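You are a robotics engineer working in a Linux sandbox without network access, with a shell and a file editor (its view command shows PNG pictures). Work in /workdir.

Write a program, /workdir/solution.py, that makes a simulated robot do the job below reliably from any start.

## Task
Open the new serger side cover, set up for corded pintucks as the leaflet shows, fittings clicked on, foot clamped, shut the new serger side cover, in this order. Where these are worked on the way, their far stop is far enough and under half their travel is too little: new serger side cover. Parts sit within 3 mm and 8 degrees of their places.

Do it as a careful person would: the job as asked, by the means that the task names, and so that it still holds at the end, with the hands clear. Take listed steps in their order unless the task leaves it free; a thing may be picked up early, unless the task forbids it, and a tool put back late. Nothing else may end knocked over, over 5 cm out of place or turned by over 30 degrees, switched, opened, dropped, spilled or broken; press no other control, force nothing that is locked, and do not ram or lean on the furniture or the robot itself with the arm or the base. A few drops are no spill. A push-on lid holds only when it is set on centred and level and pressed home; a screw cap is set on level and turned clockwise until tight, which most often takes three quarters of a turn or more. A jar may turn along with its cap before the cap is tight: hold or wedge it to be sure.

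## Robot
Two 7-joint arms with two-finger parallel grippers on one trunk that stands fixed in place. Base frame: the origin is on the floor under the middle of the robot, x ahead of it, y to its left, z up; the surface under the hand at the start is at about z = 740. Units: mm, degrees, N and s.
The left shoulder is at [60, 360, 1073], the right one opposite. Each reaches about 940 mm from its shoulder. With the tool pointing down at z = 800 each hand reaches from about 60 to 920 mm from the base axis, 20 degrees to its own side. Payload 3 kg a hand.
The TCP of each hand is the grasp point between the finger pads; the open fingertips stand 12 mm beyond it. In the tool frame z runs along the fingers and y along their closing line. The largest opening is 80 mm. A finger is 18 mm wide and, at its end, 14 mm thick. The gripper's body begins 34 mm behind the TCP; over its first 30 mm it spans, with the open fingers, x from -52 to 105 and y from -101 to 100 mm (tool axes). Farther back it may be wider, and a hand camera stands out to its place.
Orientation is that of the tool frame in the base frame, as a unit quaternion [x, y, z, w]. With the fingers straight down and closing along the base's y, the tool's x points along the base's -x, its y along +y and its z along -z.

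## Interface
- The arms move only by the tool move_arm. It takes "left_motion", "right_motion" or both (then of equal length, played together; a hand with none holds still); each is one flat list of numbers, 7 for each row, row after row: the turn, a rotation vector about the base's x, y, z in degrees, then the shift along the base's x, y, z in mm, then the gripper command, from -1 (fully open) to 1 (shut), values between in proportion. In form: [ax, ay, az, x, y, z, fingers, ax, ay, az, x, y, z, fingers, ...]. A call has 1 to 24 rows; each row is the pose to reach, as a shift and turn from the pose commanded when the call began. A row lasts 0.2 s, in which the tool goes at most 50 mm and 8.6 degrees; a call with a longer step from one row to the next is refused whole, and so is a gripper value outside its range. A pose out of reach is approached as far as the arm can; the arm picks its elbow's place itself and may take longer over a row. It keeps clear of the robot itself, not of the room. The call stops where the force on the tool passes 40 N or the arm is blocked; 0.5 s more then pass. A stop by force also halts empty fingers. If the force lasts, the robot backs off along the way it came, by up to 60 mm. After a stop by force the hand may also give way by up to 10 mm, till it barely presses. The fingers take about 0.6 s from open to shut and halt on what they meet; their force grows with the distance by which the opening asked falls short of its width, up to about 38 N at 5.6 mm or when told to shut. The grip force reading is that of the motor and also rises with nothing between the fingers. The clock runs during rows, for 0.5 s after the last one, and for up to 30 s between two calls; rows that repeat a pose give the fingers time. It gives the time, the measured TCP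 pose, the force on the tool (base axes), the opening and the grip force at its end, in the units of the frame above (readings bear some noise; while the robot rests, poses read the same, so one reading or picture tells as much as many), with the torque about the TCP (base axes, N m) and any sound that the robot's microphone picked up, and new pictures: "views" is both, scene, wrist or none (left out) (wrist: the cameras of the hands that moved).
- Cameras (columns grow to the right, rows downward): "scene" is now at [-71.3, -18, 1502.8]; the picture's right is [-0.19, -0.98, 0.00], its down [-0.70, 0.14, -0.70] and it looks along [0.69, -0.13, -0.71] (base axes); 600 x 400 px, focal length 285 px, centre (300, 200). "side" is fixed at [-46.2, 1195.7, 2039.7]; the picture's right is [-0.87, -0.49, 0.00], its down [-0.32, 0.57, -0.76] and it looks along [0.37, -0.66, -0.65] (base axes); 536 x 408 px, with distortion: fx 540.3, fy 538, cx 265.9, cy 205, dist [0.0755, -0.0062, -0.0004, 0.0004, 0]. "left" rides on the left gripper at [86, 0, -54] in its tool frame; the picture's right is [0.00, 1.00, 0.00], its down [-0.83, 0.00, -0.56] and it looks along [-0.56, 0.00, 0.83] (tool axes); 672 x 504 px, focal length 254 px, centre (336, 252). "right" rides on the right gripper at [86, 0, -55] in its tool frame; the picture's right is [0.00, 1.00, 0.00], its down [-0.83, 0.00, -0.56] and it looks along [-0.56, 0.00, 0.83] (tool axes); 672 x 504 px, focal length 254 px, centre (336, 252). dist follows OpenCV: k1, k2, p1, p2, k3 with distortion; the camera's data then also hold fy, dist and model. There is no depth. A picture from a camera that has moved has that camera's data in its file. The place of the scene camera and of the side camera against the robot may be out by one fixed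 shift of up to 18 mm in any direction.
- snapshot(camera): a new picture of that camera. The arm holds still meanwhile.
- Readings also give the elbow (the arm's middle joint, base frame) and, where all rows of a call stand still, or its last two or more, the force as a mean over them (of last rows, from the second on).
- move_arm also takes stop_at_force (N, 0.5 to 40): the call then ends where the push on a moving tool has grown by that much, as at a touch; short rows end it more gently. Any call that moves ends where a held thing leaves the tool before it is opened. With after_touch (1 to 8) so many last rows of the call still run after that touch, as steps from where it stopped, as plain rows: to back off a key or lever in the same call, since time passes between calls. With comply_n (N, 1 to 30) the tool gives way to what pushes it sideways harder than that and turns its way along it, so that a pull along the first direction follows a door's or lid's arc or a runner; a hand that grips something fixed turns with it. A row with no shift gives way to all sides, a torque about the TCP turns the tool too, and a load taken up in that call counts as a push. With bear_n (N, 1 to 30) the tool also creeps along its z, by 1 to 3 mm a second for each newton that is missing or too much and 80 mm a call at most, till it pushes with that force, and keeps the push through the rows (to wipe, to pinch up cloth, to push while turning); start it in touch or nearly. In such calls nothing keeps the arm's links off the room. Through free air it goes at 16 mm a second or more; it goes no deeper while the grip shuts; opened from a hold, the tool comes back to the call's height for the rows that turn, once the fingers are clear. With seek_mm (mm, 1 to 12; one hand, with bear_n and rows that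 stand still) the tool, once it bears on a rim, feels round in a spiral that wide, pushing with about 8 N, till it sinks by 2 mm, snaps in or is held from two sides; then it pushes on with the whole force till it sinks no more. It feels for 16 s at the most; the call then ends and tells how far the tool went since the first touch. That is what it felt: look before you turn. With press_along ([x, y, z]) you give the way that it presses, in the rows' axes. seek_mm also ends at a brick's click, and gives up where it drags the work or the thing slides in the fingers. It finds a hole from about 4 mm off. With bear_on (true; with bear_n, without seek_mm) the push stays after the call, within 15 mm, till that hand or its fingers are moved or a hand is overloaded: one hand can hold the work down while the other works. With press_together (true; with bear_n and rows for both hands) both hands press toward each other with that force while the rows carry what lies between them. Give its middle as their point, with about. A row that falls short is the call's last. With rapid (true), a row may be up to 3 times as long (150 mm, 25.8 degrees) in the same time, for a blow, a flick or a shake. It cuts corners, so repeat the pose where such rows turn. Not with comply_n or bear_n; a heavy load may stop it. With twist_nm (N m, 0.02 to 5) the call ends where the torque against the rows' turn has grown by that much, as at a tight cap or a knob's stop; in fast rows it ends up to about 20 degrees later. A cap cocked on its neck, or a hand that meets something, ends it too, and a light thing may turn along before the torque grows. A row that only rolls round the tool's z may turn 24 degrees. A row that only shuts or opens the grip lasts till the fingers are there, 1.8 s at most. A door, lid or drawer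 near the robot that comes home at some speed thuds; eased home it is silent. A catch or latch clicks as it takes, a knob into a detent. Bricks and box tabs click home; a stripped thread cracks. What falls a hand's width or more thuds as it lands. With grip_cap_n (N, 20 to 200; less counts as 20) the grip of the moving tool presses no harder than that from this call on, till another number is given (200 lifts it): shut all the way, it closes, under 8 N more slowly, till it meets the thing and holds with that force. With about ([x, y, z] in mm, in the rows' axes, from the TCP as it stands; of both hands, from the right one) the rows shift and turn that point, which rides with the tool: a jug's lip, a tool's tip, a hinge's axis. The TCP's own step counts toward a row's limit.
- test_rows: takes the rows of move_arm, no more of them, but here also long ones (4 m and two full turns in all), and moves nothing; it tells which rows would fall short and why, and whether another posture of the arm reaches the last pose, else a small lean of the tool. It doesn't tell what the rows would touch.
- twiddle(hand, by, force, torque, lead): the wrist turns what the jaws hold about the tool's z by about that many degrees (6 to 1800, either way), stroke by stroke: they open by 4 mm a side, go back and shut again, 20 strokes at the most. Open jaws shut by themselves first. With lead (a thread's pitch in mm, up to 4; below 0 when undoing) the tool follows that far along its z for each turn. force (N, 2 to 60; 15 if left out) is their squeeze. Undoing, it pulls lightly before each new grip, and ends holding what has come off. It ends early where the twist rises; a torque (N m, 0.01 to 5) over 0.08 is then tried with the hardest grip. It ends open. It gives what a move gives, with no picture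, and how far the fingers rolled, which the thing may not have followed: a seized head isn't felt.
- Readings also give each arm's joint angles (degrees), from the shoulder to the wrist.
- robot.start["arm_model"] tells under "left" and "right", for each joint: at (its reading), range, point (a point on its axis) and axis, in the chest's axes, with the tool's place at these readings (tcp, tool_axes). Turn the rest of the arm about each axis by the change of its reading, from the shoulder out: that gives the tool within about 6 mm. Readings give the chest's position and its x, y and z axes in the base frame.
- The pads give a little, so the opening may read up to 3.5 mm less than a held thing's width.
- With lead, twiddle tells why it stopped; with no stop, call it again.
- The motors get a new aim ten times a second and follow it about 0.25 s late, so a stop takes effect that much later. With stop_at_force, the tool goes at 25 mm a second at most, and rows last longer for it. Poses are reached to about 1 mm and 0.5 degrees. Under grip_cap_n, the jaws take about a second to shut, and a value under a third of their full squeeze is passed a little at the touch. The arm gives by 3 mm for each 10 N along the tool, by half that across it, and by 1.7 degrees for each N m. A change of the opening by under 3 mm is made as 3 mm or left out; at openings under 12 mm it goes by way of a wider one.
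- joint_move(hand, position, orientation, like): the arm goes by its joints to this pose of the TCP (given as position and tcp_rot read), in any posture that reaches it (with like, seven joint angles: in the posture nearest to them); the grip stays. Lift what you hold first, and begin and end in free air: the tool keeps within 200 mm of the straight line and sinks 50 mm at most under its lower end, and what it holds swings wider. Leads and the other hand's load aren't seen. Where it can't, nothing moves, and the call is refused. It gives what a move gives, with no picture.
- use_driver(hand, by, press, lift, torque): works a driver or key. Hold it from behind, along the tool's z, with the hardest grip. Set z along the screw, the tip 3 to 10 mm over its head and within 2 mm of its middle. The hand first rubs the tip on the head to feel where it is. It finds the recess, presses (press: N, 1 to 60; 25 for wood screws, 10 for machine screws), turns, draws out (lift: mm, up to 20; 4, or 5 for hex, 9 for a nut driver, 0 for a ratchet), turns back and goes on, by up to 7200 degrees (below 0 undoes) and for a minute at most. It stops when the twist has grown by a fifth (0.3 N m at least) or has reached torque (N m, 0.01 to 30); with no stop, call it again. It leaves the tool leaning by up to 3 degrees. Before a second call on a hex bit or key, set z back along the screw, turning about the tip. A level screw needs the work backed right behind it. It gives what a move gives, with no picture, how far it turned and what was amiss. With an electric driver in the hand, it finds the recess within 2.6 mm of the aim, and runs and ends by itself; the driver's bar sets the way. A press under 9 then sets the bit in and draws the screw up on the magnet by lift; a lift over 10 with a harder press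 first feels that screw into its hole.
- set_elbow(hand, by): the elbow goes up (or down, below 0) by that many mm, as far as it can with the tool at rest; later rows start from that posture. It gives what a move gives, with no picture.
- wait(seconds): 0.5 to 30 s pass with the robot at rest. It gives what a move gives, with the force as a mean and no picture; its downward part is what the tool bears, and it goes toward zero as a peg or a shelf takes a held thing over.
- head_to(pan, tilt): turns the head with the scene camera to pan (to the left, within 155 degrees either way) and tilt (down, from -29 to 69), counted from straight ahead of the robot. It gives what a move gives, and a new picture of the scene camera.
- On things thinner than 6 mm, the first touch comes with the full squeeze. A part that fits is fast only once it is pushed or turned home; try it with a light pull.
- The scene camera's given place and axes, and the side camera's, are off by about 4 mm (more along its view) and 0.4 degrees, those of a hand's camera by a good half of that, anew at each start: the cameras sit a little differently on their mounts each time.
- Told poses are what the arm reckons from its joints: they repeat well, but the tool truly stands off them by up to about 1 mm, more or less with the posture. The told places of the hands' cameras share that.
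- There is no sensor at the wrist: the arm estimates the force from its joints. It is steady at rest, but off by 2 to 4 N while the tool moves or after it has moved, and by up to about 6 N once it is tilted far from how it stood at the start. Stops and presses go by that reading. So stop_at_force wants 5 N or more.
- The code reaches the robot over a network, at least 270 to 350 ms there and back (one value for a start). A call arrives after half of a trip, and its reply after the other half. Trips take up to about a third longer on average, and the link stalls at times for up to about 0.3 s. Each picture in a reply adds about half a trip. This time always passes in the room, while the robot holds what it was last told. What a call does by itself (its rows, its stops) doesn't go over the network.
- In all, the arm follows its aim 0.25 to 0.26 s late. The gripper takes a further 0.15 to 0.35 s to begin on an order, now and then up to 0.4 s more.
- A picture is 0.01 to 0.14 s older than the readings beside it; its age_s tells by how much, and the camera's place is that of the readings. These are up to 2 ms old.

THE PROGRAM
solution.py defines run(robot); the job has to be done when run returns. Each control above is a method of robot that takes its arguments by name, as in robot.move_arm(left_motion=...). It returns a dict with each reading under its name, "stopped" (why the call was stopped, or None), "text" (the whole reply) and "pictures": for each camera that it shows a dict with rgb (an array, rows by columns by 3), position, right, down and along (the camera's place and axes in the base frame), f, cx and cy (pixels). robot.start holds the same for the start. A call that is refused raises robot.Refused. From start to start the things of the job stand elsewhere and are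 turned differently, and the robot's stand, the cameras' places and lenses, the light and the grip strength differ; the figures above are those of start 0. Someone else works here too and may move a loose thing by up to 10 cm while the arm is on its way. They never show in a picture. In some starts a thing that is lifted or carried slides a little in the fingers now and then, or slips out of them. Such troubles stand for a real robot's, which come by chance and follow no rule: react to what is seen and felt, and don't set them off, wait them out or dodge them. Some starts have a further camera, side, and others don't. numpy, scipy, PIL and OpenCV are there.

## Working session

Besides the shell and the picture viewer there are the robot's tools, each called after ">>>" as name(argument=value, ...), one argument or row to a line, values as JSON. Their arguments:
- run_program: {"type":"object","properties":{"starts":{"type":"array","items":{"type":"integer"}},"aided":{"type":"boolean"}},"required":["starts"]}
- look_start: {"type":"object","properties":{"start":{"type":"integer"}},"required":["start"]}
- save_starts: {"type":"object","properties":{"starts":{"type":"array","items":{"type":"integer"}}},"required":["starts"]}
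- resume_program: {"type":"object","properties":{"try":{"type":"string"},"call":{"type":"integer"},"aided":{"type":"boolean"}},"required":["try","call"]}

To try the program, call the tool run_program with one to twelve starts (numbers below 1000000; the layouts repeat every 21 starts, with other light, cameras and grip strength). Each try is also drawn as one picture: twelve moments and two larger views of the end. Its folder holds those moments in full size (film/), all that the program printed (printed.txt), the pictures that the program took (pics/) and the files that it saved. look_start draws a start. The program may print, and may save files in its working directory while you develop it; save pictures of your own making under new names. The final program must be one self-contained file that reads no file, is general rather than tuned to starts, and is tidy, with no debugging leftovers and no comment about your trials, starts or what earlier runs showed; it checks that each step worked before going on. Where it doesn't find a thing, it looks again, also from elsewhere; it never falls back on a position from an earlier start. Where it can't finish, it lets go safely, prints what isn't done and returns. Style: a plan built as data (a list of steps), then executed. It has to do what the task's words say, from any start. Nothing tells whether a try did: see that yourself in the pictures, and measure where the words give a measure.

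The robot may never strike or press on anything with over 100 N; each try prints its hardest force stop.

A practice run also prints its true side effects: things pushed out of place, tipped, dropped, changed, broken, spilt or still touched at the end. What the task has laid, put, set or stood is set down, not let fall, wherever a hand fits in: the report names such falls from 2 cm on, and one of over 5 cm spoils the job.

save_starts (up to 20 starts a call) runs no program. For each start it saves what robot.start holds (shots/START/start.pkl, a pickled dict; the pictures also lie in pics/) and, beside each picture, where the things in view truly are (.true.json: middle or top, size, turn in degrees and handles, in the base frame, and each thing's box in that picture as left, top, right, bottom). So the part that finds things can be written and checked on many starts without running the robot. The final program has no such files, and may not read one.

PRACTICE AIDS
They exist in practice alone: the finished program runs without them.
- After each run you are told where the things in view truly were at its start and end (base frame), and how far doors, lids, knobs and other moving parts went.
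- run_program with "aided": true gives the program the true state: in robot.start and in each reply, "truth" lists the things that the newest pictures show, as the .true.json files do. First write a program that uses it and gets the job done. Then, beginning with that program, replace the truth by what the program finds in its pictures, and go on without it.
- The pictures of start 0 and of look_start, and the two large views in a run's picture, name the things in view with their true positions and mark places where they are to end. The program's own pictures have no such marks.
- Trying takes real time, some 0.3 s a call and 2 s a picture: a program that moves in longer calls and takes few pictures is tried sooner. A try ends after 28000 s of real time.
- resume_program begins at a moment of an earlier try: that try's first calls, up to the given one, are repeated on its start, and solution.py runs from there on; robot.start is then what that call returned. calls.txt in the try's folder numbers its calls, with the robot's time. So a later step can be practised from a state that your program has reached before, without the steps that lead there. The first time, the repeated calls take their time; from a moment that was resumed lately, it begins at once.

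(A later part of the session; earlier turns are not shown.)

```bash
cd /workdir && cat src/j_work.py
```

```text
# ---------------------------------------------------------------- the moves that the steps are made of

OUTLOOKS = {
    "left": [(430, 330, 1220, -10, 8), (380, 90, 1200, 15, 22), (620, 230, 1220, 20, -20), (620, 440, 1200, -60, 10),
             (680, 300, 1200, -105, -8)],
    "right": [(430, -450, 1220, 5, 8), (380, -190, 1200, -5, 22), (660, -380, 1220, -30, -20),
              (560, -750, 1200, -20, 10), (620, -620, 1200, 60, 10), (700, -500, 1200, 105, -8)]}
NOOKS = [(-90, -250, TABLE), (-165, -100, TABLE), (0, -350, TABLE), (110, -385, TABLE), (225, -270, TABLE),
         (170, -110, TABLE), (20, -130, BED), (-70, -70, BED), (120, -230, DECK), (0, 110, TABLE)]


class Hold:
    """A part in a hand, and how it lies in the tool's frame."""

    def __init__(self, hand, part, meant):
        """The pads have centred the part, even if the tool is not quite where it was meant to be."""
        self.hand, self.part, self.gap = hand, part, hand.gap
        self.settle((hand.pose.inverse() @ part.pose).shifted(-hand.pose.local(meant.p)[1] * Y))
        part.unplace()

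    def settle(self, pose):
        self.pose, self.hand.load = pose, carried(self.part.kind.balls, pose)

    def is_lost(self):
        return self.hand.load is NO_LOAD or self.hand.gap < self.gap / 2

    def grasp(self):
        tool = self.pose.inverse()
        return Grasp(tool.R, tool.at(PAD_MIDDLE), self.gap)

    def tool_for(self, leave):
        """The tool's pose that brings the part where a stance lets it go, as it lies in the fingers now."""
        return leave.pose @ leave.grasp.inverse() @ self.pose.inverse()

    def check(self):
        """Looks at the part in the fingers, and follows up any slide; the fingers hide too much of the smallest ones."""
        if self.is_lost():
            raise Trouble(f"the {self.part.name} has slipped out of the fingers")
        if self.part.kind in (FOOT, GUIDE):
            return
        view, tool, shape = self.hand.look(), self.hand.pose, self.part.kind.shape
        still, _ = best_fit([view], shape, [tool @ self.pose], (0.4, 0.4, 0.4, 0.2, 0.2, 0.2), reaches=(3, 2))
        starts = [tool @ Pose((0, 0, 0), turn(Y, lean)) @ self.pose for lean in (0, -6, 6)]
        slides = [0 * Z, -4 * Z, -8 * Z, *np.outer((4, 8, 13, 19), tool.R[:, 2])]
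        score, pose = best_fit([view], shape, [start.shifted(by) for start in starts for by in slides],
                               (2, 0.5, 2, 0.5, 3, 0.5), axes=tool.R, reaches=(6, 4, 2, 2))
        if score > max(still + 0.2, SURE):
            self.settle(tool.inverse() @ pose)
        if self.part.kind is BAR and (tool @ self.pose).upright:
            self.sight_tip(view)

    def sight_tip(self, view):
        """The stem's sides tell in which direction its tip lies from the camera, and its end how far away."""
        pose = self.hand.pose @ self.pose
        sight = unit((pose.p - view.pose.p) * (1, 1, 0))
        starts = [pose.shifted(by * np.cross(sight, Z)) for by in (0, -2, 2, -4, 4)]
        score, pose = best_fit([view], STEM, starts, (1, 1, 0, 0, 0, 0), reaches=(3, 2, 1.5))
        end = end_of_rod(view, pose.at(45 * Z), pose.p)
        if end is not None and abs(farther := (view.at_height(end, pose.p[2]) - pose.p) @ sight + 3) < 15:
            pose = pose.shifted(farther * sight)
        if score > SURE:
            self.settle(self.hand.pose.inverse() @ pose)


class Worker:
    """Both hands at the bench."""

    def __init__(self, robot):
        self.rig, self.bench, self.hold, self.first_views, self.whim = Rig(robot), Bench(), None, [], 0.0
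        self.left, self.right, self.parts = self.rig.left, self.rig.right, self.bench.parts

    def on_serger(self, u, v, z, azimuth, tilt, tip=PAD_TIP):
        return self.bench.serger @ placed(pointing(azimuth, tilt), vec(u, v, z), tip)

    def other(self, hand):
        return self.right if hand is self.left else self.left

    def obstacles(self, hand, *without):
        return self.bench.solids(*without) + [self.other(hand).bulk()]

    def chooser(self):
        return Chooser(self.bench, (self.right, self.left), self.whim)

    def handiest(self, way):
        """The hand whose arm takes a way most easily."""
        return max((self.left, self.right), key=lambda hand: max(
            (merit for merit, *_ in hand.postures_for(self.bench.solids(), way)), default=-np.inf))

    def try_travel(self, hand, goal, then=()):
        """Goes to a pose from which the ones after it can be reached. False if there is no way."""
        solids = self.obstacles(hand)
        route = hand.plan(solids, goal, then)
        if route:
            hand.take_route(solids, route)
        return route is not None

    def park(self, hand):
        if np.linalg.norm(hand.pose.p - hand.home.p) > 10 and not self.try_travel(hand, hand.home):
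            raise Trouble(f"the {hand.side} hand finds no way back")

    def travel(self, hand, goal, then=()):
        self.park(self.other(hand))
        if not self.try_travel(hand, goal, then):
            raise Trouble(f"the {hand.side} hand finds no way")

    def open_to(self, hand, opening):
        """Sets the opening of the empty hand; at its home, if there is no room for that where it is."""
        if opening > hand.gap and clearance(self.obstacles(hand), carried(hand_balls(opening), hand.pose)) < 3:
            self.park(hand)
        if opening != hand.opening:
            hand.grip(opening)

    def look_round(self, shift=0 * Z):
        """Views of the table from above."""
        views = []
        for hand in (self.left, self.right):
            self.open_to(hand, OPEN)
            self.park(self.other(hand))
            for *place, azimuth, tilt in OUTLOOKS[hand.side]:
                if self.try_travel(hand, Pose(place, pointing(azimuth, tilt)).shifted(shift)):
                    views.append(hand.look())
        return views

    def look_at(self, point, size, count):
        """Close views of something at a point, from directions well apart."""
        views, machine = [], self.bench.named(*SERGER_BODY, *COVER_BODY)
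        for hand in sorted((self.left, self.right), key=lambda hand: np.linalg.norm(hand.home.p - point)):
            for distance, tilt, roll in itertools.product((55, 110), (0, 30, -30, -60), (-45, 0, 45, -90, 90, -135, 135)):
                pose = placed(pointing(hand.middle + roll * hand.chain.handed, tilt), point, (35, 0, distance + size / 2))
                eye = pose.at(HAND_CAMERA.p)
                if (len(views) < count and all(unit(eye - point) @ unit(view.pose.p - point) < 0.85 for view in views) and
                        hand.chain.spare(pose) > 0 and unhidden(eye, point + 10 * Z, machine)):
                    self.open_to(hand, OPEN)
                    self.park(self.other(hand))
                    if self.try_travel(hand, pose):
                        views.append(hand.look())
        return views

    def spot(self, part, point, count=2):
        """Finds a part from close by, round a point. False if it isn't there."""
        views = self.look_at(point, part.kind.size, count)
        if not (part.pose and part.pose.upright and self.bench.measure(part, views, least=0.8) or
                self.bench.find(part, views, around(point, 130, 3), True)):
            part.pose = None
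        return part.pose is not None

    def inspect(self, part, count=2):
        part.seen = part.middle()
        self.spot(part, part.seen, count)
        part.located()

    def follow_up(self, hand, part, pose):
        """Measures a part where it should be now: from where the hand is, or else from other sides."""
        part.pose = pose
        if not self.bench.measure(part, [hand.look()]):
            self.inspect(part)

    def review(self, view):
        moved = self.bench.review(view)
        if moved:
            raise Trouble(f"no longer in its place: {', '.join(moved)}")
        return view

    def approach(self, part, take):
        """Brings the empty hand before a part, measuring it anew on the way. Returns the pose to grip it in."""
        hand, entry, views = take.hand, take.pose.shifted(take.empty), []
        part.pose = take.place
        self.open_to(hand, take.grasp.opening)
        self.park(self.other(hand))
        if any(self.try_travel(hand, entry.shifted(far), [entry, take.pose])
               for far in (take.empty + 40 * Z, 90 * Z, 1.5 * take.empty)):
            views.append(self.review(hand.look()))
        self.travel(hand, entry, [take.pose, *(take.pose.shifted(by) for by in take.loaded)])
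        views.append(self.review(hand.look()))
        if not self.bench.measure(part, views[-1:]) or not self.bench.measure(part, views, (3, 2, 2)):
            self.inspect(part)
            raise Trouble(f"the {part.name} wasn't seen as expected")
        change = take.place.inverse() @ part.pose
        if max(np.linalg.norm(change.p), np.linalg.norm(rotation_vector(change.R))) > 6:
            raise Trouble(f"the {part.name} has moved")
        pose = part.pose @ take.grasp
        hand.go_exactly(pose.shifted(take.empty), step=10)
        return pose

    @contextlib.contextmanager
    def reaching_in(self, hand, *way_out):
        """However the work inside ends, the hand opens as before and comes out, unless it has taken a part.

        The way out is made of poses, or of shifts from where the hand then is.
        """
        opening = hand.opening
        try:
            yield
        finally:
            if self.hold is None:
                hand.grip(opening)
                hand.go(*(leg if isinstance(leg, Pose) else hand.aim.shifted(leg)
                          for leg in way_out or [hand.aim.backed(45)]), step=10)

    def close_on(self, hand, what, gap):
        hand.grip(0)
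        if abs(hand.gap - gap) > 0.1 * gap + 2:
            raise Trouble(f"the fingers have missed the {what}")

    def let_go(self, opening, *way_out):
        hand, part = self.hold.hand, self.hold.part
        part.pose, hand.load, self.hold = hand.pose @ self.hold.pose, NO_LOAD, None
        hand.grip(opening)
        hand.must_go(*way_out, step=10)

    def set_down(self, goal, height=20.0, slack=3.0):
        """Lowers the held part from over its place till it stands. Returns how high it has come to rest."""
        hand = self.hold.hand
        hand.go_exactly(goal.shifted(height * Z), step=10)
        hand.touch(goal.shifted(-slack * Z), 4 if height > 20 else 2)
        return hand.pose.p[2] - goal.p[2]

    def feel_in(self, goal, height):
        """Feels round for the hole that the held part has missed, and lowers it to the goal."""
        hand = self.hold.hand
        hand.play([hand.aim] * 2, bear_n=10, seek_mm=5, press_along=[0, 0, -1])
        hand.aim = hand.pose
        goal = Pose((*hand.pose.p[:2], goal.p[2]), goal.R)
        if hand.pose.p[2] - goal.p[2] < height - 1.5:
            hand.touch(goal.shifted(-3 * Z))
        return hand.pose.p[2] - goal.p[2]

    def pick(self, part, take):
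        hand, pose = take.hand, self.approach(part, take)
        with self.reaching_in(hand, hand.aim):
            if hand.touch(pose, 6, 9) > 3:
                raise Trouble(f"something is in the way to the {part.name}")
            self.close_on(hand, part.name, take.grasp.gap)
            self.hold = Hold(hand, part, pose)
        hand.must_go(*[hand.aim.shifted(by) for by in take.loaded], step=12)

    def press_on(self, hand, top):
        """Presses down with the tips of the shut fingers, from just over a pose. True if something has snapped home."""
        hand.go_exactly(top.shifted(5 * Z), step=5)
        with self.reaching_in(hand, top.shifted(25 * Z)):
            hand.touch(top.shifted(-5 * Z), 1, 5)
            return hand.press()

    def onto_flat(self, leave):
        goal = self.hold.tool_for(leave)
        for by in leave.loaded[:0:-1]:
            leave.hand.must_go(goal.shifted(by), goal.shifted(leave.loaded[0]), step=12)
        self.set_down(goal, min(leave.spot.rise - 3, 15), 4)

    def onto_pin(self, leave):
        goal, rise = self.hold.tool_for(leave), leave.spot.rise
        height = self.set_down(goal, rise - 4, 3 if leave.spot.offset is ORIGIN else 0)
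        if height > 6 and self.feel_in(goal, height) > 6:
            leave.hand.go(goal.shifted(rise * Z), step=10)
            raise Trouble(f"the {self.hold.part.name} doesn't go down on its pin")

    def into_mast(self, leave):
        """The stem's tip is least sure along the line of sight, so the tries are spread along that first."""
        hand, rise = leave.hand, leave.spot.rise
        sight = unit((leave.place.p - hand.pose.at(HAND_CAMERA.p)) * (1, 1, 0))
        for offset in (*np.outer((0, 3.5, -3.5, 7, -7), sight), *np.outer((3.5, -3.5), np.cross(sight, Z))):
            goal = self.hold.tool_for(leave).shifted(offset)
            if -4 < self.set_down(goal, rise - 10, 7) < 8:
                return
            hand.must_go(goal.shifted(rise * Z), step=10)
            self.hold.check()
        raise Trouble("the thread bar doesn't go into the mast")

    def put(self, leave, snaps=False):
        """Brings the held part to a spot, lets it go there, and measures where it has come to rest."""
        hand, part, ground = leave.hand, self.hold.part, leave.spot.ground[0]
        way_in = [leave.pose.shifted(by) for by in reversed(leave.loaded)]
        self.travel(hand, way_in[0], way_in[1:] + [leave.pose])
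        self.hold.check()
        (self.into_mast if ground == "mast" else self.onto_pin if ground.startswith("pin") else self.onto_flat)(leave)
        snapped = not snaps or hand.press()
        self.let_go(leave.grasp.opening, hand.pose.shifted(leave.empty))
        self.follow_up(hand, part, leave.place)
        if not snapped:
            raise Trouble(f"the {part.name} hasn't snapped on")

    def bring(self, parts, targets, snaps=False):
        """Brings one of the parts to one of the targets, in as many carries as it takes. Returns that part."""
        for _ in range(8):
            there = [part for part in parts if not snaps and part.is_at(targets[0].poses[0], 4)]
            if there:
                return there[0]
            _, part, take, leave = self.chooser().next_leg(parts, targets)
            self.pick(part, take)
            self.put(leave, snaps and leave.spot in targets)
            if leave.spot in targets:
                if not part.is_at(leave.place, 4 if leave.spot.ground[0] != "bed" else 12):
                    raise Trouble(f"the {part.name} doesn't stand where it was put")
                return part
        raise Trouble(f"the {parts[0].name} doesn't get to its place")

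    def seek(self, part, views):
        """Looks closely wherever the views suggest that a lost part is, and then where they can't see."""
        for pose in self.bench.candidates(part, views, around(part.seen, 500, 5), True)[:4]:
            self.bench.note(part, pose)
            if self.spot(part, part.middle()):
                return
        nooks = self.bench.serger.at(NOOKS)
        below = vec(*part.seen[:2], min(part.seen[2], self.bench.floor_at(part.seen) + 10))
        for point in [below, *sorted(nooks, key=lambda nook: np.linalg.norm((nook - part.seen)[:2]))]:
            if self.spot(part, point, 1) and self.spot(part, part.middle()):
                return

    def search(self):
        """Looks the table over again, for what is lost and for whatever that has hit."""
        views = self.look_round()
        for view in views:
            view.compare(min(self.first_views, key=lambda first: np.linalg.norm(first.pose.p - view.pose.p)))
        for part in self.parts.values():
            if part.loose and part.pose and part.kind not in (FOOT, GUIDE, STAND) and not self.bench.measure(part, views):
                part.unplace()
        for part in sorted(self.parts.values(), key=lambda part: -part.kind.size):
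            if part.pose is None and part.kind is not STAND:
                self.seek(part, views)

    def recover(self):
        """After a trouble: frees the hands, and finds again what has been lost sight of."""
        if self.hold and self.hold.is_lost():
            hand, part = self.hold.hand, self.hold.part
            part.seen, hand.load, self.hold = hand.pose.at(self.hold.pose.at(part.kind.shape.middle)), NO_LOAD, None
        if self.hold:
            self.put(self.chooser().way_down(self.hold.hand, self.hold.part, self.hold.grasp()))
        if self.first_views and any(part.pose is None for part in self.parts.values()):
            self.search()
```

```bash
cd /workdir && cat src/k_job.py
```

```text
# ---------------------------------------------------------------- the steps

FOOT_READY, FOOT_SEAT = level(-64, -70.4, BED, -90), level(-30.1, -70.2, BED, -90)
GUIDE_READY, GUIDE_SEAT = level(-116, -118, BED, -42), level(-74.4, -66.6, 849, -90)
TOE_GRASP = placed(pointing(90, 48), vec(0, -16, 1.3), PAD_TIP)


class Job(Worker):
    """Each step raises Trouble unless it has seen, felt or heard that it worked, and may then be begun anew."""

    def survey(self):
        self.stand_clear()
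        views = self.look_round(self.whim * CHANCE.uniform((-20, -20, -10), (20, 20, 0)))
        found = calibrate((self.left, self.right), views)
        self.bench.find_all(views)
        self.bench.map_clutter(views, found)
        self.first_views, foot, guide = views, self.parts["foot"], self.parts["guide"]
        for part in self.parts.values():
            if part.pose is None and part is not foot and part.kind is not STAND:
                part.seen = self.bench.serger.at((0, -200, TABLE))
                self.seek(part, views)
        foot.seen = guide.located().middle()

    def see_at_plate(self, hand, part):
        """Measures the foot or the guide against the needle plate. Returns its pose on the serger."""
        self.open_to(hand, OPEN)
        self.travel(hand, self.on_serger(-115, -70, 925, 0, 0, (0, 0, 0)))
        view = hand.look()
        self.bench.find_plate(view)
        starts = [part.pose.shifted(by * self.bench.plate.R[:, 0]) for by in (0, -3, 3, -7)]
        score, pose = best_fit([view], part.kind.shape, starts, (3, 3, 0, 0, 0, 4), reaches=(6, 4, 2, 1.5))
        if score < 0.55:
            self.inspect(part)
            raise Trouble(f"the {part.name} isn't where it was put")
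        part.pose = pose
        return self.bench.plate.inverse() @ pose

    def lay(self, name, place):
        """Lays the foot or the guide ready on the bed, unless it lies there about as it should."""
        part, place = self.parts[name], self.bench.serger @ place
        if part.pose is None or not part.is_at(place, 40):
            self.inspect(part, 1)
        if not part.is_at(place, 12) or abs(wrapped(part.pose.yaw - place.yaw)) > 15:
            self.bring([part], [Spot([place], ("bed", "cover top"), 12)])

    def cover_grasp(self, angle):
        handle = self.bench.cover_frame(angle).at((-29.5, 5.5, 83))
        return placed(pointing(self.bench.serger.yaw + 90, angle / 5 - 80), handle, (7, 0, 8))

    def swing_cover(self, angle):
        hand, start, heard = self.left, self.bench.cover, len(self.rig.sounds)
        arc = [self.cover_grasp(a) for a in np.linspace(start, angle + 3, int(abs(angle - start) / 2) + 2)]
        self.open_to(hand, 56)
        self.travel(hand, arc[0].backed(45), arc)
        with self.reaching_in(hand):
            hand.touch(arc[0], 5, 9)
            self.close_on(hand, "cover's handle", 40)
            hand.play(arc[1:] + arc[-1:])
            for beyond in range(1, -11, -2) if angle == 0 else ():
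                if self.rig.heard(heard) or not hand.go(self.cover_grasp(beyond), step=1.5):
                    break
            self.bench.cover = float(min(np.arange(0, COVER_TRAVEL + 1),
                                         key=lambda a: np.linalg.norm(self.cover_grasp(a).p - hand.pose.p)))
            if hand.gap < 30 or abs(self.bench.cover - angle) > 4 or angle == 0 and not self.rig.heard(heard):
                raise Trouble("the cover hasn't come along")
        self.bench.cover = angle

    @contextlib.contextmanager
    def by_the_toe(self, hand, pose):
        """Grips the foot's toe just over the plate, from the tool's pose for that. Gives how much higher it grips."""
        back = self.bench.serger.R @ vec(-25, 0, 15)
        self.open_to(hand, 30)
        self.travel(hand, pose.shifted(back), [pose])
        hand.go_exactly(pose.shifted(4 * Z), step=8)
        hand.touch(pose.shifted(-4 * Z), 1)
        lift = (hand.pose.p[2] - pose.p[2] + 0.3) * Z
        with self.reaching_in(hand, back):
            hand.go_exactly(pose.shifted(lift))
            self.close_on(hand, "foot", 18)
            yield lift

    def toe_hand(self):
        return self.handiest([self.bench.serger @ place @ TOE_GRASP for place in (FOOT_READY, FOOT_SEAT)])

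    def slide_foot(self):
        hand, foot, serger = self.toe_hand(), self.parts["foot"], self.bench.serger
        if not foot.is_at(serger @ FOOT_SEAT, 25):
            self.lay("foot", FOOT_READY)
        self.see_at_plate(hand, foot)
        pose, goal = foot.pose @ TOE_GRASP, self.bench.plate @ FOOT_SEAT @ TOE_GRASP
        for _ in range(4):
            with self.by_the_toe(hand, pose) as lift:
                if np.linalg.norm(goal.p - pose.p) > 22:
                    hand.go_exactly(goal.shifted(lift - 20 * serger.R[:, 0]), step=2, stop_at_force=15)
                hand.go_exactly(goal.shifted(lift), step=1.5, stop_at_force=15)
            foot.pose = serger @ FOOT_SEAT
            error = FOOT_SEAT.p - self.see_at_plate(hand, foot).p
            if (np.abs(error[:2]) < (1.0, 1.1)).all():
                return
            pose, goal = goal, goal.shifted(serger.R @ (error * (1, 1, 0)))
        raise Trouble("the foot doesn't come to its place under the presser bar")

    def lever_push(self, angle, lift=0.0):
        u, _, z = Pose(LEVER_PIVOT, turn(Y, -angle)).at((-23, 0, 0))
        return self.on_serger(u - 10, 37.2, z + 8 + lift, 90, -78, (-9, 0, 12))

    def clamp_foot(self):
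        hand, aside = self.left, 35 * self.bench.serger.R[:, 1]
        self.open_to(hand, 0)
        self.travel(hand, self.lever_push(0, 12).shifted(aside), [self.lever_push(0), self.lever_push(60)])
        hand.go_exactly(self.lever_push(0, 6), step=6, stop_at_force=9)
        heard = len(self.rig.sounds)
        with self.reaching_in(hand, self.lever_push(45, 6), self.lever_push(45, 8).shifted(aside)):
            hand.play([self.lever_push(angle) for angle in range(0, 41, 3)])
            for angle in range(45, 90, 6):
                clicked = self.rig.heard(heard)
                if not hand.go(self.lever_push(angle), step=1.3) or clicked:
                    break
        if not self.rig.heard(heard):
            raise Trouble("the lever hasn't clicked down")

    def try_foot(self):
        """Tries the foot with a light pull and push, which also draws its pin into the notch if it is just beside it."""
        hand, foot = self.toe_hand(), self.parts["foot"]
        error = FOOT_SEAT.p[0] - self.see_at_plate(hand, foot).p[0]
        onward = math.copysign(1, error) * self.bench.serger.R[:, 0]
        with self.by_the_toe(hand, foot.pose @ TOE_GRASP):
            start, reached = hand.aim, []
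            for by in (3, -2, 3):
                hand.go(start.shifted((abs(error) + by) * onward), step=1)
                reached.append(hand.pose.p @ onward)
            hand.go(start.shifted(abs(error) * onward), step=1)
        if np.ptp(reached) > 2.2 or np.linalg.norm((self.see_at_plate(hand, foot).p - FOOT_SEAT.p)[:2]) > 1.8:
            raise Trouble("the foot isn't held")
        foot.loose = False

    @staticmethod
    def tube_grasp(guide, height):
        return guide @ placed(pointing(90, 40), vec(4, -1, height), PAD_TIP)

    def drop_in_guide(self):
        """Takes the guide by its tube, the only grip that has room at the pocket, and lowers it in."""
        hand, guide = self.right, self.parts["guide"]
        pose, seat = self.tube_grasp(guide.pose, 6), self.bench.plate @ GUIDE_SEAT
        self.open_to(hand, 14)
        self.travel(hand, pose.shifted(25 * Z), [pose, self.tube_grasp(seat, 16), self.tube_grasp(seat, 6)])
        hand.go_exactly(pose.shifted(12 * Z), step=8)
        hand.must_go(pose.shifted(3 * Z), step=4)
        hand.touch(pose.shifted(-4 * Z), 0.7, 5)
        height = 6.6 + hand.pose.p[2] - pose.p[2]
        with self.reaching_in(hand, pose.shifted(25 * Z)):
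            if abs(height - 6.4) > 2.5:
                raise Trouble("the fingers don't come down beside the guide's tube")
            hand.go(self.tube_grasp(guide.pose, height))
            self.close_on(hand, "guide", 9.5)
            self.hold = Hold(hand, guide, pose)
        goal = self.tube_grasp(seat, height)
        hand.must_go(hand.aim.shifted(4 * Z), goal.shifted(10 * Z), step=9)
        for offset in ((0, 0), (-1.2, 0), (1.2, 0), (0, 1.2), (0, -1.2), (-2.4, 0), (2.4, 0)):
            if self.set_down(goal.shifted(seat.R @ vec(*offset[::-1], 0)), 7) < 3.5:
                break
        self.let_go(15, hand.pose.shifted(22 * Z))

    def seat_guide(self):
        hand, guide = self.right, self.parts["guide"]
        if not guide.is_at(self.bench.serger @ GUIDE_SEAT, 8):
            self.lay("guide", GUIDE_READY)
        in_pocket = np.linalg.norm((self.see_at_plate(hand, guide).p - GUIDE_SEAT.p)[:2]) < 4
        if not in_pocket:
            self.drop_in_guide()
        hand.grip(0)
        top = placed(pointing(self.bench.serger.yaw, 40), guide.pose.at((4, 0, 15.3)), PAD_TIP)
        if in_pocket:
            self.travel(hand, top.shifted(20 * Z), [top])
        if not self.press_on(hand, top):
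            raise Trouble("the guide hasn't snapped in")
        guide.pose, guide.loose = self.bench.plate @ GUIDE_SEAT, False

    def mount(self, names, pin, height, snaps=False):
        """Puts one of the named parts on a pin. A holder may slide down the last bit, where no hand fits in."""
        parts, seat = [self.parts[name] for name in names if self.parts[name].loose], self.bench.seat(pin, height)
        self.bring(parts, [seat] + [seat.raised(8), seat.raised(17)] * (parts[0].kind is HOLDER), snaps).loose = False

    def in_mast(self, askew, rise, cost):
        return Spot([self.bench.serger @ level(*MAST, MAST_TOP - BAR_DEPTH, 90 + askew)], ("mast",), rise, cost)

    def raise_bar(self):
        self.bring([self.parts["bar"]],
                   [self.in_mast(askew, BAR_DEPTH + 20, 0.03 * abs(askew)) for askew in range(-180, 180, 20)])

    def bar_askew(self):
        return wrapped(self.parts["bar"].located().pose.yaw - self.bench.serger.yaw - 90)

    def turn_bar(self):
        bar = self.parts["bar"]
        self.raise_bar()
        for _ in range(6):
            if abs(self.bar_askew()) < 3:
                return
            masts = [self.in_mast(share * self.bar_askew(), 0, 6 * share) for share in (0, 0.3, 0.55, 0.75)]
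            _, _, take, leave = self.chooser().next_leg([bar], masts)
            hand, pose = take.hand, self.approach(bar, take)
            angle = wrapped(leave.place.yaw - bar.pose.yaw)
            arc = [spun(pose, part, bar.pose.p) for part in np.linspace(0, angle, int(abs(angle) / 4) + 2)]
            with self.reaching_in(hand, take.empty):
                hand.touch(pose, 6, 9)
                self.close_on(hand, "thread bar", take.grasp.gap)
                hand.play(arc + arc[-1:])
                bar.pose = spun(bar.pose, heading(hand.pose.R[:, 2]) - heading(pose.R[:, 2]), bar.pose.p)
            self.follow_up(hand, bar, bar.pose)
        raise Trouble("the thread bar doesn't come round")

    def click_bar(self):
        hand, bar = self.right, self.parts["bar"]
        crown = bar.located().pose.at((0, 0, 177))
        tops = (placed(pointing(azimuth + 180, tilt), crown, (-9, 0, 12))
                for tilt in (-50, -65, -35) for azimuth in self.bench.serger.yaw + vec(0, 20, 40, -20))
        self.open_to(hand, 0)
        top = next((top for top in tops if self.try_travel(hand, top.shifted(25 * Z), [top])), None)
        if top is None or not self.press_on(hand, top):
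            raise Trouble("the thread bar hasn't snapped in")
        bar.loose = False
        self.try_travel(hand, hand.aim.backed(60))
        self.follow_up(hand, bar, bar.pose)
        if abs(self.bar_askew()) > 7:
            raise Trouble("the thread bar has snapped in askew")

    def stand_clear(self):
        for hand in (self.left, self.right):
            self.park(hand)


# ---------------------------------------------------------------- the plan

HOLDERS = ("holder 1", "holder 2", "holder 3")
PLAN = [
    ("look the table over", Job.survey),
    ("lay the foot ready on the needle plate", Job.lay, "foot", FOOT_READY),
    ("lay the guide ready on the bed", Job.lay, "guide", GUIDE_READY),
    ("open the side cover", Job.swing_cover, COVER_TRAVEL),
    ("slide the foot under the presser bar", Job.slide_foot),
    ("clamp the foot with the lever", Job.clamp_foot),
    ("try the foot with a light pull", Job.try_foot),
    ("click the guide into its pocket", Job.seat_guide),
    ("put a cone holder on the middle pin", Job.mount, HOLDERS, 1, DECK),
    ("put a cone holder on the left pin", Job.mount, HOLDERS, 0, DECK),
    ("put a cone holder on the right pin", Job.mount, HOLDERS, 2, DECK),
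    ("put the yellow cone on the middle pin", Job.mount, ["yellow cone"], 1, DECK + 4),
    ("put the orange cone on the left pin", Job.mount, ["orange cone"], 0, DECK + 4),
    ("put the blue cone on the right pin", Job.mount, ["blue cone"], 2, DECK + 4),
    ("put the cord reel on the front pin", Job.mount, ["reel"], 3, DECK),
    ("click the cap on over the reel", Job.mount, ["cap"], 3, DECK + 36, True),
    ("stand the thread bar in the mast", Job.raise_bar),
    ("turn the bar's long arm to the left", Job.turn_bar),
    ("click the bar home", Job.click_bar),
    ("shut the side cover", Job.swing_cover, 0.0),
    ("take the hands clear", Job.stand_clear)]
TRIES = 8


def carry_out(job, title, action, *arguments):
    """Does one step, beginning anew after each trouble. False if it can't be done."""
    for attempt in range(TRIES):
        try:
            job.whim = min(attempt, 3.0)
            if attempt:
                job.recover()
            action(job, *arguments)
            print(f"done: {title}")
            return True
        except Trouble as trouble:
            print(f"trouble: {title}: {trouble}")
    return False


def run(robot):
    job = Job(robot)
    for number, step in enumerate(PLAN):
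        if not carry_out(job, *step):
            for action in (job.recover, job.stand_clear):
                with contextlib.suppress(Trouble):
                    action()
            print("not done:", "; ".join(title for title, *_ in PLAN[number:]))
            return
```

```bash
cd /workdir && cat src/i_stance.py src/d_hand.py
```

```text
# ---------------------------------------------------------------- choosing how to carry a part

ROOMY, GOOD = 12.0, 6.0
BED_CORNER = (-102, -156, BED)
Stance = collections.namedtuple("Stance", "score hand spot grasp place pose loaded empty")
Stance.__doc__ = """A hand at a spot: the part's place, the tool's pose, and its shifts from there with and without the part."""
Leg = collections.namedtuple("Leg", "merit part take leave")
NO_LEG = Leg(-np.inf, None, None, None)


class Chooser:
    """Finds the roomiest way to carry a part, as the bench stands now. With a whim, it may choose another."""

    def __init__(self, bench, hands, whim=0.0):
        self.bench, self.hands, self.whim = bench, hands, whim
        for method in (self.grasps, self.stance, self.ways_off, self.table_places):
            setattr(self, method.__name__, functools.cache(method))

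    def grasps(self, part, spot):
        """The grasps that suit a part as it rests, with the fingers no lower than the floor."""
        pose = spot.poses[0]
        return [grasp.altered(dip * pose.R[2], self.whim * CHANCE.random())
                for grasp in (part.kind.grasps if pose.upright else part.kind.fall_grasps)
                if (dip := grasp.dip(pose, spot.floor)) < 13]

    def ways_off(self, part, spot):
        """Rows of shifts that free a part, the plainest first: straight up, or first aside along the table."""
        if spot.ground != ("table",):
            return [[spot.rise * Z]]
        balls, solids = carried(part.kind.balls, spot.poses[0]), self.bench.solids(part.name, *spot.ground)
        ways = []
        for aside in [0 * Z, *rings((20, 4), (45, 4), (80, 4), (130, 4), count=12)]:
            way = [aside, aside + spot.rise * Z][not aside.any():]
            room = clearance(solids, swept(balls, shifts_along(way)), ROOMY)
            if room.min() > min(room[0], GOOD) - 1:
                ways.append((min(room[-3:].min(), GOOD) - 0.03 * np.linalg.norm(aside), way))
        return [way for _, way in sorted(ways, key=lambda pair: -pair[0])]

    @staticmethod
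    def ways_clear(part, tool, opening, up):
        """The ways, up or back, by which the open hand gets clear of a part, each with the room for its palm."""
        for way in (55 * up, -55 * tool.R[:, 2]):
            bodies = swept(carried(hand_balls(opening), tool), shifts_along([way]))
            if clearance(part.kind.body, bodies).min() > 0.5:
                yield 2 * clearance(part.kind.body, bodies[:, :len(PALM)]).min(), way

    def stance(self, hand, part, spot, grasp):
        """The roomiest stance that an arm can take at a spot with a grasp, or None."""
        up, drop = spot.poses[0].R[2], grasp.dip(spot.poses[0] @ spot.offset, spot.floor)
        tool = (spot.offset @ grasp).shifted(drop * up)
        places = sorted((place for place in spot.poses if hand.chain.spare(place @ tool) > 2),
                        key=lambda place: abs(wrapped(heading(place.R @ tool.R[:, 1]) - 90 - hand.middle)))
        if not places or drop > 10:
            return None
        solids, ground = self.bench.solids(part.name, *spot.ground), self.bench.named(*spot.ground)
        own, poses = hand_balls(grasp.opening), [place @ tool for place in places]
        bodies = np.array([carried(own, pose) for pose in poses])
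        bounds = np.min([clearance(solids, bodies, ROOMY), 2 * clearance(ground, bodies[:, :len(PALM)], ROOMY),
                         [hand.chain.spare(pose) for pose in poses]], axis=0) - drop / 3
        outs, best, least = list(self.ways_clear(part, tool, grasp.opening, up)), None, 2.0
        for k in np.argsort(-bounds.round(), kind="stable"):
            if bounds[k] < least + 0.5:
                break

            def roomiest(ways):
                found = (0.0, None)
                for limit, way in ways:
                    room = min(clearance(solids, swept(bodies[k], shifts_along(way)), ROOMY).min(), limit, bounds[k],
                               hand.chain.spare(poses[k].shifted(way[-1])))
                    found = (room, way) if room > found[0] else found
                    if room > bounds[k] - 2:
                        break
                return found
            score, empty = roomiest((limit, [places[k].R @ way]) for limit, way in outs)
            if score > least:
                score, loaded = roomiest((score, way) for n, way in enumerate(self.ways_off(part, spot))
                                         if n < 4 or unit(way[0])[:2] @ poses[k].R[:2, 2] < -0.9 * math.hypot(*poses[k].R[:2, 2]))
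            if score > least:
                score = min(score, hand.arm_room(solids + ground, [poses[k].shifted(by) for by in (*empty, 0 * Z, *loaded)]))
            if score > least:
                best, least = Stance(score, hand, spot, grasp, places[k], poses[k], loaded, empty[0]), score
        return best

    def leg(self, part, source, spots_for):
        """The best single carry from the source to one of the spots that a function gives for each grasp."""
        enough, best = ROOMY - 1 if part.kind.is_round else GOOD, NO_LEG
        hands = sorted(self.hands, key=lambda hand: np.linalg.norm(hand.home.p - source.poses[0].p))
        options = [(grasp.cost + spot.cost, grasp, spot) for grasp in self.grasps(part, source) for spot in spots_for(grasp)]
        for (cost, grasp, spot), hand in itertools.product(sorted(options, key=lambda option: option[0]), hands):
            if best.merit >= enough - cost:
                break
            take = self.stance(hand, part, source, grasp)
            leave = take and take.score - cost > best.merit and self.stance(hand, part, spot, grasp)
            if leave and leave.score - cost > best.merit:
                best = Leg(min(take.score, leave.score) - cost, part, take, leave)
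        return best

    def table_places(self, part):
        """Free places on the table beside the serger, on the part's side but away from it."""
        away = [Post(part.middle() - 100 * Z, 200, 60)]
        if self.bench.serger.local(part.middle())[1] > -100:
            return self.bench.free_places((-260, 120), (260, 420), (-60, 220), away)
        return self.bench.free_places((-320, -700), (260, -200), (-80, -470), away)

    def stops(self, part, R, step=15):
        """Spots where a part can be put down on its way, turned so: on the bed's corner and on the table."""
        kind, stops = part.kind, []
        for point, ground in [(self.bench.serger.at(BED_CORNER), "bed")] * (kind is not BAR) + [
                (place, "table") for place in self.table_places(part)[:1]]:
            poses = all_round(kind.resting(R, point), point, step)
            rooms = clearance(self.bench.solids(part.name, ground), [carried(kind.balls, pose) for pose in poses])
            if rooms.max() > GOOD and np.linalg.norm(part.middle() - point) > 60:
                stops.append(Spot([pose for pose, room in zip(poses, rooms) if room > GOOD], (ground,), 25))
        return stops

    def way_stops(self, part):
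        """Stops that leave a part standing or lying as it is; one for each yaw, where that matters."""
        for R in [np.eye(3)] if part.pose.upright and part.kind is not BAR else part.kind.falls:
            if part.kind.any_yaw(R):
                yield from self.stops(part, R)
            else:
                yield from (Spot([pose], stop.ground, stop.rise) for stop in self.stops(part, R, 45) for pose in stop.poses)

    def direct(self, part, source, targets):
        """The best single carry to a target or, for a fallen part, to where it stands again."""
        if source.poses[0].upright or part.kind is BAR:
            return self.leg(part, source, lambda grasp: targets)
        stops = self.stops(part, np.eye(3))

        def leaning(grasp):
            axis = unit(np.cross(Z, grasp.R[:, 2]) + 1e-6 * grasp.R[:, 1])
            return [stop.leaning(part.kind.resting(turn(axis, share * part.kind.steady), 0 * Z), 5 * share)
                    for stop in stops for share in (0, 0.4, 0.7, 1)]
        return self.leg(part, source, leaning)

    def first_leg(self, parts, targets):
        """The first leg of the best way to bring one of the parts on, directly or by way of a stop."""
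        sources, best = {part: self.bench.spot_of(part) for part in parts}, NO_LEG
        for part, source in sources.items():
            best = max(best, self.direct(part, source, targets), key=lambda leg: leg.merit)
        for part, source in sources.items():
            for stop in self.way_stops(part) if source.rise else ():
                if best.merit >= GOOD - 2:
                    return best
                onward = self.direct(part, stop, targets).merit - 1.5
                leg = self.leg(part, source, lambda grasp: [stop]) if onward > best.merit else NO_LEG
                if leg.merit - 1.5 > best.merit:
                    best = leg._replace(merit=min(leg.merit - 1.5, onward))
        return best

    def next_leg(self, parts, targets):
        """The next carry on the way of one of the parts to a target; it may be that of a neighbour, to make room."""
        parts = [part for part in parts if part.located().pose.upright] or parts[:1]
        leg = self.first_leg(parts, targets)
        room, part = leg.take.score if leg.part else 0.0, leg.part or parts[0]
        neighbours = sorted((other for other in self.bench.parts.values() if other.loose and other.kind.is_round and
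                             other.pose and other not in parts and np.linalg.norm(other.middle() - part.middle()) < 250),
                            key=lambda other: np.linalg.norm(other.middle() - part.middle()))[:4]
        for group in [[other] for other in neighbours] + [neighbours] if room < GOOD / 2 and neighbours else ():
            freed = Chooser(self.bench.lacking(group), self.hands).first_leg(parts, targets)
            for other in group if freed.part and freed.take.score > room + 2 else ():
                aside = self.aside(other, part)
                if aside.merit > 0:
                    return aside
        if leg.part is None:
            raise Trouble(f"no hand can bring the {part.name} to its place")
        return leg

    def aside(self, part, other):
        """The best carry of a part to a free place on the table, away from another one."""
        places = self.bench.free_places((-320, -700), (260, -200), (-80, -470), [Post(other.pose.p, 100, 130)])[:4]
        spots = [Spot(all_round(part.kind.resting(part.pose.R, place), place, 15), ("table",), 160) for place in places]
        return self.leg(part, self.bench.spot_of(part), lambda grasp: spots)

    def way_down(self, hand, part, grasp):
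        """A stance in which a hand can put down what it holds: standing, or else lying."""
        for R in [np.eye(3)] * (part.kind is not BAR) + part.kind.falls:
            for stop in self.stops(part, R)[::-1]:
                if leave := self.stance(hand, part, stop, grasp):
                    return leave
        raise Trouble(f"there is no place to put the {part.name} down")

# ---------------------------------------------------------------- moving

OPEN, FREE = 80.0, 16.0
NO_LOAD = np.empty((0, 4))
HOMES = {"left": (400, 380, 1250), "right": (400, -450, 1250)}
HEAD = Block((-250, -130, 0), (20, 100, 1650))
DETOURS = [vec(pan, lean, 0, fold, 0, 0, 0) for lean, fold in ((-25, 10), (-30, -10), (-45, 5), (-15, 20))
           for pan in (0, -20, 20)]
Step = collections.namedtuple("Step", "pose posture free")


def wanted_room(at_end, shifts):
    """The clearance to keep on a way, at shifts from one of its ends."""
    return np.minimum(22.0, at_end - 2 + 0.12 * np.linalg.norm(shifts, axis=-1))


class Hand:
    """One arm with its gripper and its camera."""

    def __init__(self, rig, side):
        start = rig.robot.start
        self.rig, self.side = rig, side
        chest = Pose(start["chest position"], np.array(start["chest axes"], float).T)
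        self.chain = Chain(start["arm_model"][side], chest)
        self.middle = 55.0 * self.chain.handed
        self.opening, self.load = OPEN, NO_LOAD
        self.correction = ORIGIN
        self.read(start)
        self.aim = self.pose
        self.home = Pose(HOMES[side], pointing(0, 0))
        self.rest = min(self.chain.reaching(self.home), key=self.chain.strain)

    def read(self, reply):
        def reading(name):
            return np.array(reply[f"{self.side}_{name}"], float)
        self.pose = Pose(reading("position"), Rotation.from_quat(reading("tcp_rot")).as_matrix())
        self.joints, self.force = reading("joint angles"), reading("contact_force")
        self.gap = float(reading("finger_gap"))

    def balls(self):
        """The hand and what it holds, in the tool's frame."""
        return np.vstack([hand_balls(max(self.gap, self.opening)), self.load])

    def bulk(self):
        """The whole arm as something for the other one to keep away from."""
        hand = np.vstack([ball_line((0, -70, -55), (0, 70, -55), 62, 3), [(0, 0, -15, 55), (80, 0, -65, 48)],
                          ball_line((0, 0, -130), (0, 0, -230), 75, 3)])
        return Balls(np.vstack([carried(np.vstack([hand, self.load]), self.pose), self.chain.balls(self.joints) + (0, 0, 0, 20)]))

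    def hand_room(self, solids, poses):
        own = self.balls()
        return clearance(solids, [carried(own, pose) for pose in poses])

    def links_room(self, solids, postures):
        return clearance([*solids, HEAD], self.chain.balls(postures)) - 4

    def postures_for(self, solids, way, postures=None):
        """Postures in which the arm can begin a way, the best first: (merit, clearance on the way, posture)."""
        rows = self.chain.follow(sweep(way), self.chain.reaching(way[0]) if postures is None else postures)
        if not len(rows):
            return []
        rooms = self.links_room(solids, rows).min(1)
        merits = np.minimum(rooms, 12) / 16 + np.minimum(rooms, 30) / 150 - self.chain.strain(rows).max(1)
        return [(merits[k], rooms[k], rows[k, 0]) for k in np.argsort(-merits) if rooms[k] > 1]

    def arm_room(self, solids, way):
        """The clearance of the arm along a way, in its best posture."""
        return next((room for _, room, _ in self.postures_for(solids, way)), -1.0)

    def play(self, poses, **options):
        """Goes through the poses, a row each. False if the arm was stopped on the way."""
        command = float(np.clip(1 - self.opening / 40, -1, 1))
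        views = options.pop("views", None)
        for first in range(0, len(poses), 24):
            part = poses[first:first + 24]
            rows = [float(x) for pose in part
                    for x in (*rotation_vector(pose.R @ self.aim.R.T), *(pose.p - self.aim.p), command)]
            if views and first + 24 >= len(poses):
                options["views"] = views
            self.rig.call("move_arm", **{f"{self.side}_motion": rows}, **options)
            if self.rig.halt:
                return False
            self.aim = part[-1]
        return True

    def go(self, *way, step=25.0, pause=True, **options):
        """Goes straight from pose to pose, pausing for a row at each or only at the last."""
        legs = [between(a, b, step) + [b] * (pause or b is way[-1]) for a, b in zip((self.aim, *way), way)]
        return self.play(sum(legs, []), **options)

    def must_go(self, *way, **options):
        if not self.go(*way, **options):
            raise Trouble(f"the {self.side} hand was stopped: {self.rig.halt}")

    def go_exactly(self, goal, **options):
        """Goes to a pose in free air, and then takes out what it has missed by."""
        self.must_go(goal, **options)
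        self.aim = self.pose
        if np.linalg.norm(self.pose.p - goal.p) > 0.3:
            self.must_go(goal)
            self.aim = self.pose

    def touch(self, goal, step=4.0, force=6.0):
        """Goes toward the goal till it meets something. Returns how far short of the goal that is."""
        short = np.inf
        for _ in range(3):
            stopped = not self.go(goal, step=step, stop_at_force=force)
            before, short = short, np.linalg.norm(goal.p - self.pose.p)
            if not stopped or short < 5 or before - short < 1:
                break
        return short

    def press(self, limit=36.0):
        """Pushes down a little at a time, till something snaps home. False if nothing does."""
        start, heard = self.aim, len(self.rig.sounds)
        for _ in range(10):
            if not self.go(self.aim.shifted(-2.5 * Z), step=1.3) or self.force[2] > limit or self.rig.heard(heard):
                break
        self.go(Pose(self.pose.p, start.R))
        return self.rig.heard(heard)

    def grip(self, opening):
        self.opening = opening
        self.play([self.aim] * 2)

    def look(self):
        self.play([self.aim], views="wrist")
        return View(self, self.rig.reply["pictures"][self.side])

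    def steps_along(self, solids, poses, posture, least):
        """Steps through a row of poses, as far as the arm gets with at least these clearances."""
        steps = []
        for pose, room, need in zip(poses, self.hand_room(solids, poses), np.broadcast_to(least, len(poses))):
            rows = self.chain.follow([pose], posture)
            if room < need or not len(rows) or len(steps) > 2 and self.links_room(solids, rows[0, 0]) < 1:
                break
            posture = rows[0, 0]
            steps.append(Step(pose, posture, room > FREE))
        return steps

    def exits(self, solids, pose, posture):
        """Rows of steps from a pose up into free air, straight or first aside; the roomiest first."""
        own = carried(self.balls(), pose)
        here = clearance(solids, own)

        def merit(aside):
            shifts = shifts_along([aside, aside + 180 * Z])
            lack = (wanted_room(here, shifts) - clearance(solids, swept(own, shifts))).max()
            return -max(lack, 0) - 0.02 * np.linalg.norm(aside)
        for aside in sorted([0 * Z, *rings((30, 10), (70, 20), (130, 30), count=8)], key=merit, reverse=True)[:8]:
            turning = pose.shifted(aside)
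            poses = sweep([pose, turning, turning.shifted(max(1330 - turning.p[2], 0) * Z)])
            least = np.minimum(wanted_room(here, np.array([other.p for other in poses]) - pose.p), 5)
            steps = self.steps_along(solids, poses, posture, least)
            if any(step.free for step in steps):
                yield steps

    def swing(self, solids, start, end):
        """The steps by which the joints go evenly from one posture to another, if that is well clear of everything."""
        postures = np.linspace(start, end, int(np.abs(end - start).max() / 2) + 2)
        links, poses = self.links_room(solids, postures), self.chain.poses(postures)
        if links.min() < min(FREE, links[0] - 1, links[-1] - 1) or any(
                some and self.hand_room(solids, some).min() < FREE for some in (poses[1:-1:5], poses[1:-1])):
            return []
        return [Step(pose, posture, True) for pose, posture in zip(poses[1:], postures[1:])]

    def across(self, solids, out, back):
        """The lowest route that leaves by one exit and comes in by another, or None."""
        def last_under(steps, height):
            free = [k for k, step in enumerate(steps) if step.free]
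            return max([k for k in free if steps[k].pose.p[2] < height] or free[:1])
        for a, b in sorted({(last_under(out, height), last_under(back, height)) for height in range(860, 1400, 50)}):
            middle = self.swing(solids, out[a].posture, back[b].posture)
            if middle:
                return out[:a + 1] + middle[:-1] + back[b::-1]
        return None

    def homeward(self, solids, exits):
        """A route by one of the exits to the posture of rest, or None."""
        ways = [steps[:k + 1] for steps in exits for k in [k for k, step in enumerate(steps) if step.free][::-3][::-1]]
        for detour, way in itertools.product([np.zeros(7), *DETOURS], ways):
            stop = np.clip(way[-1].posture + detour, self.chain.low + 8, self.chain.high - 8)
            first = self.swing(solids, way[-1].posture, stop)
            second = first and self.swing(solids, stop, self.rest)
            if second:
                return way + first + second
        return None

    def plan(self, solids, goal, then=()):
        """The steps of a route to the goal, in a posture in which the poses after it can be reached; or None."""
        ends = self.hand_room(solids, [self.aim, goal])
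        choices = self.postures_for(solids, [goal, *then]) if ends[1] > 2 else []
        if not choices:
            return None
        poses = sweep([self.aim, goal])
        places = np.array([pose.p for pose in poses])
        wanted = np.minimum(wanted_room(ends[0], places - self.aim.p), wanted_room(ends[1], places - goal.p))
        straight = self.steps_along(solids, poses, self.joints, wanted - 1)
        onward = len(straight) == len(poses) and self.postures_for(solids, [goal, *then], straight[-1].posture)
        if onward and onward[0][0] > choices[0][0] - 0.15:
            return straight
        tried, outs = [], list(itertools.islice(self.exits(solids, self.aim, self.joints), 3))
        way_home = functools.cache(lambda: self.homeward(solids, outs))
        for _, _, posture in choices:
            if len(tried) < 3 and all(np.abs(posture - other).max() > 30 for other in tried):
                tried.append(posture)
                backs = list(itertools.islice(self.exits(solids, goal, posture), 3))
                route = next(filter(None, (self.across(solids, *pair) for pair in zip(outs, backs))), None)
                way_in = not route and way_home() and self.homeward(solids, backs)
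                if route or way_in:
                    return route or way_home() + way_in[::-1]
        return straight if onward else None

    def hop(self, step):
        """Goes to a step by its joints. False if the robot knows no such way."""
        try:
            self.rig.call("joint_move", hand=self.side, position=step.pose.p.tolist(), like=step.posture.tolist(),
                          orientation=Rotation.from_matrix(step.pose.R).as_quat().tolist())
        except Refusal:
            return False
        if self.rig.halt:
            raise Trouble(f"the {self.side} hand was stopped: {self.rig.halt}")
        self.aim = step.pose
        return True

    def take_route(self, solids, route):
        """Goes by its joints where it is in free air, so that the elbow is under control; elsewhere by slow rows."""
        for free, stretch in itertools.groupby(route[1:], key=lambda step: step.free):
            steps = list(stretch)
            if not free:
                self.must_go(*(step.pose for step in steps), step=12, pause=False)
            while free and steps:
                near = np.cumprod([np.abs(step.posture - self.joints).max() < 60 for step in steps]).sum()
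                clear = (k for k in range(near - 1, -1, -2) if self.swing(solids, self.joints, steps[k].posture))
                k = next((k for k in itertools.islice(clear, 0, 9, 3) if self.hop(steps[k])), None)
                if k is None:
                    k = min(3, len(steps) - 1)
                    self.must_go(*(step.pose for step in steps[:k + 1]), step=12, pause=False)
                steps = steps[k + 1:]
        self.aim = self.pose


class Rig:
    """The robot: it keeps both hands' readings, and what was last heard, up to date."""

    def __init__(self, robot):
        self.robot, self.reply, self.sounds, self.halt = robot, robot.start, [], None
        self.left, self.right = Hand(self, "left"), Hand(self, "right")

    def call(self, control, **arguments):
        try:
            self.reply = getattr(self.robot, control)(**arguments)
        except self.robot.Refused as refusal:
            raise Refusal(f"{control} was refused: {refusal}") from None
        lines = self.reply["text"].splitlines()
        self.sounds += [line for line in lines if line.startswith("heard")]
        self.halt = self.reply["stopped"] or next((line for line in lines if "out of reach" in line), None)
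        for hand in (self.left, self.right):
            if f"{hand.side}_position" in self.reply:
                hand.read(self.reply)
            if self.halt:
                hand.aim = hand.pose
        if self.halt and "left the tool" in self.halt:
            self.left.load = self.right.load = NO_LOAD
            raise Trouble("what was gripped has slipped out of the fingers")
        return self.reply

    def heard(self, since):
        """Whether something has clicked or snapped since that many sounds were heard."""
        return any("click" in sound or "snap" in sound for sound in self.sounds[since:])
```

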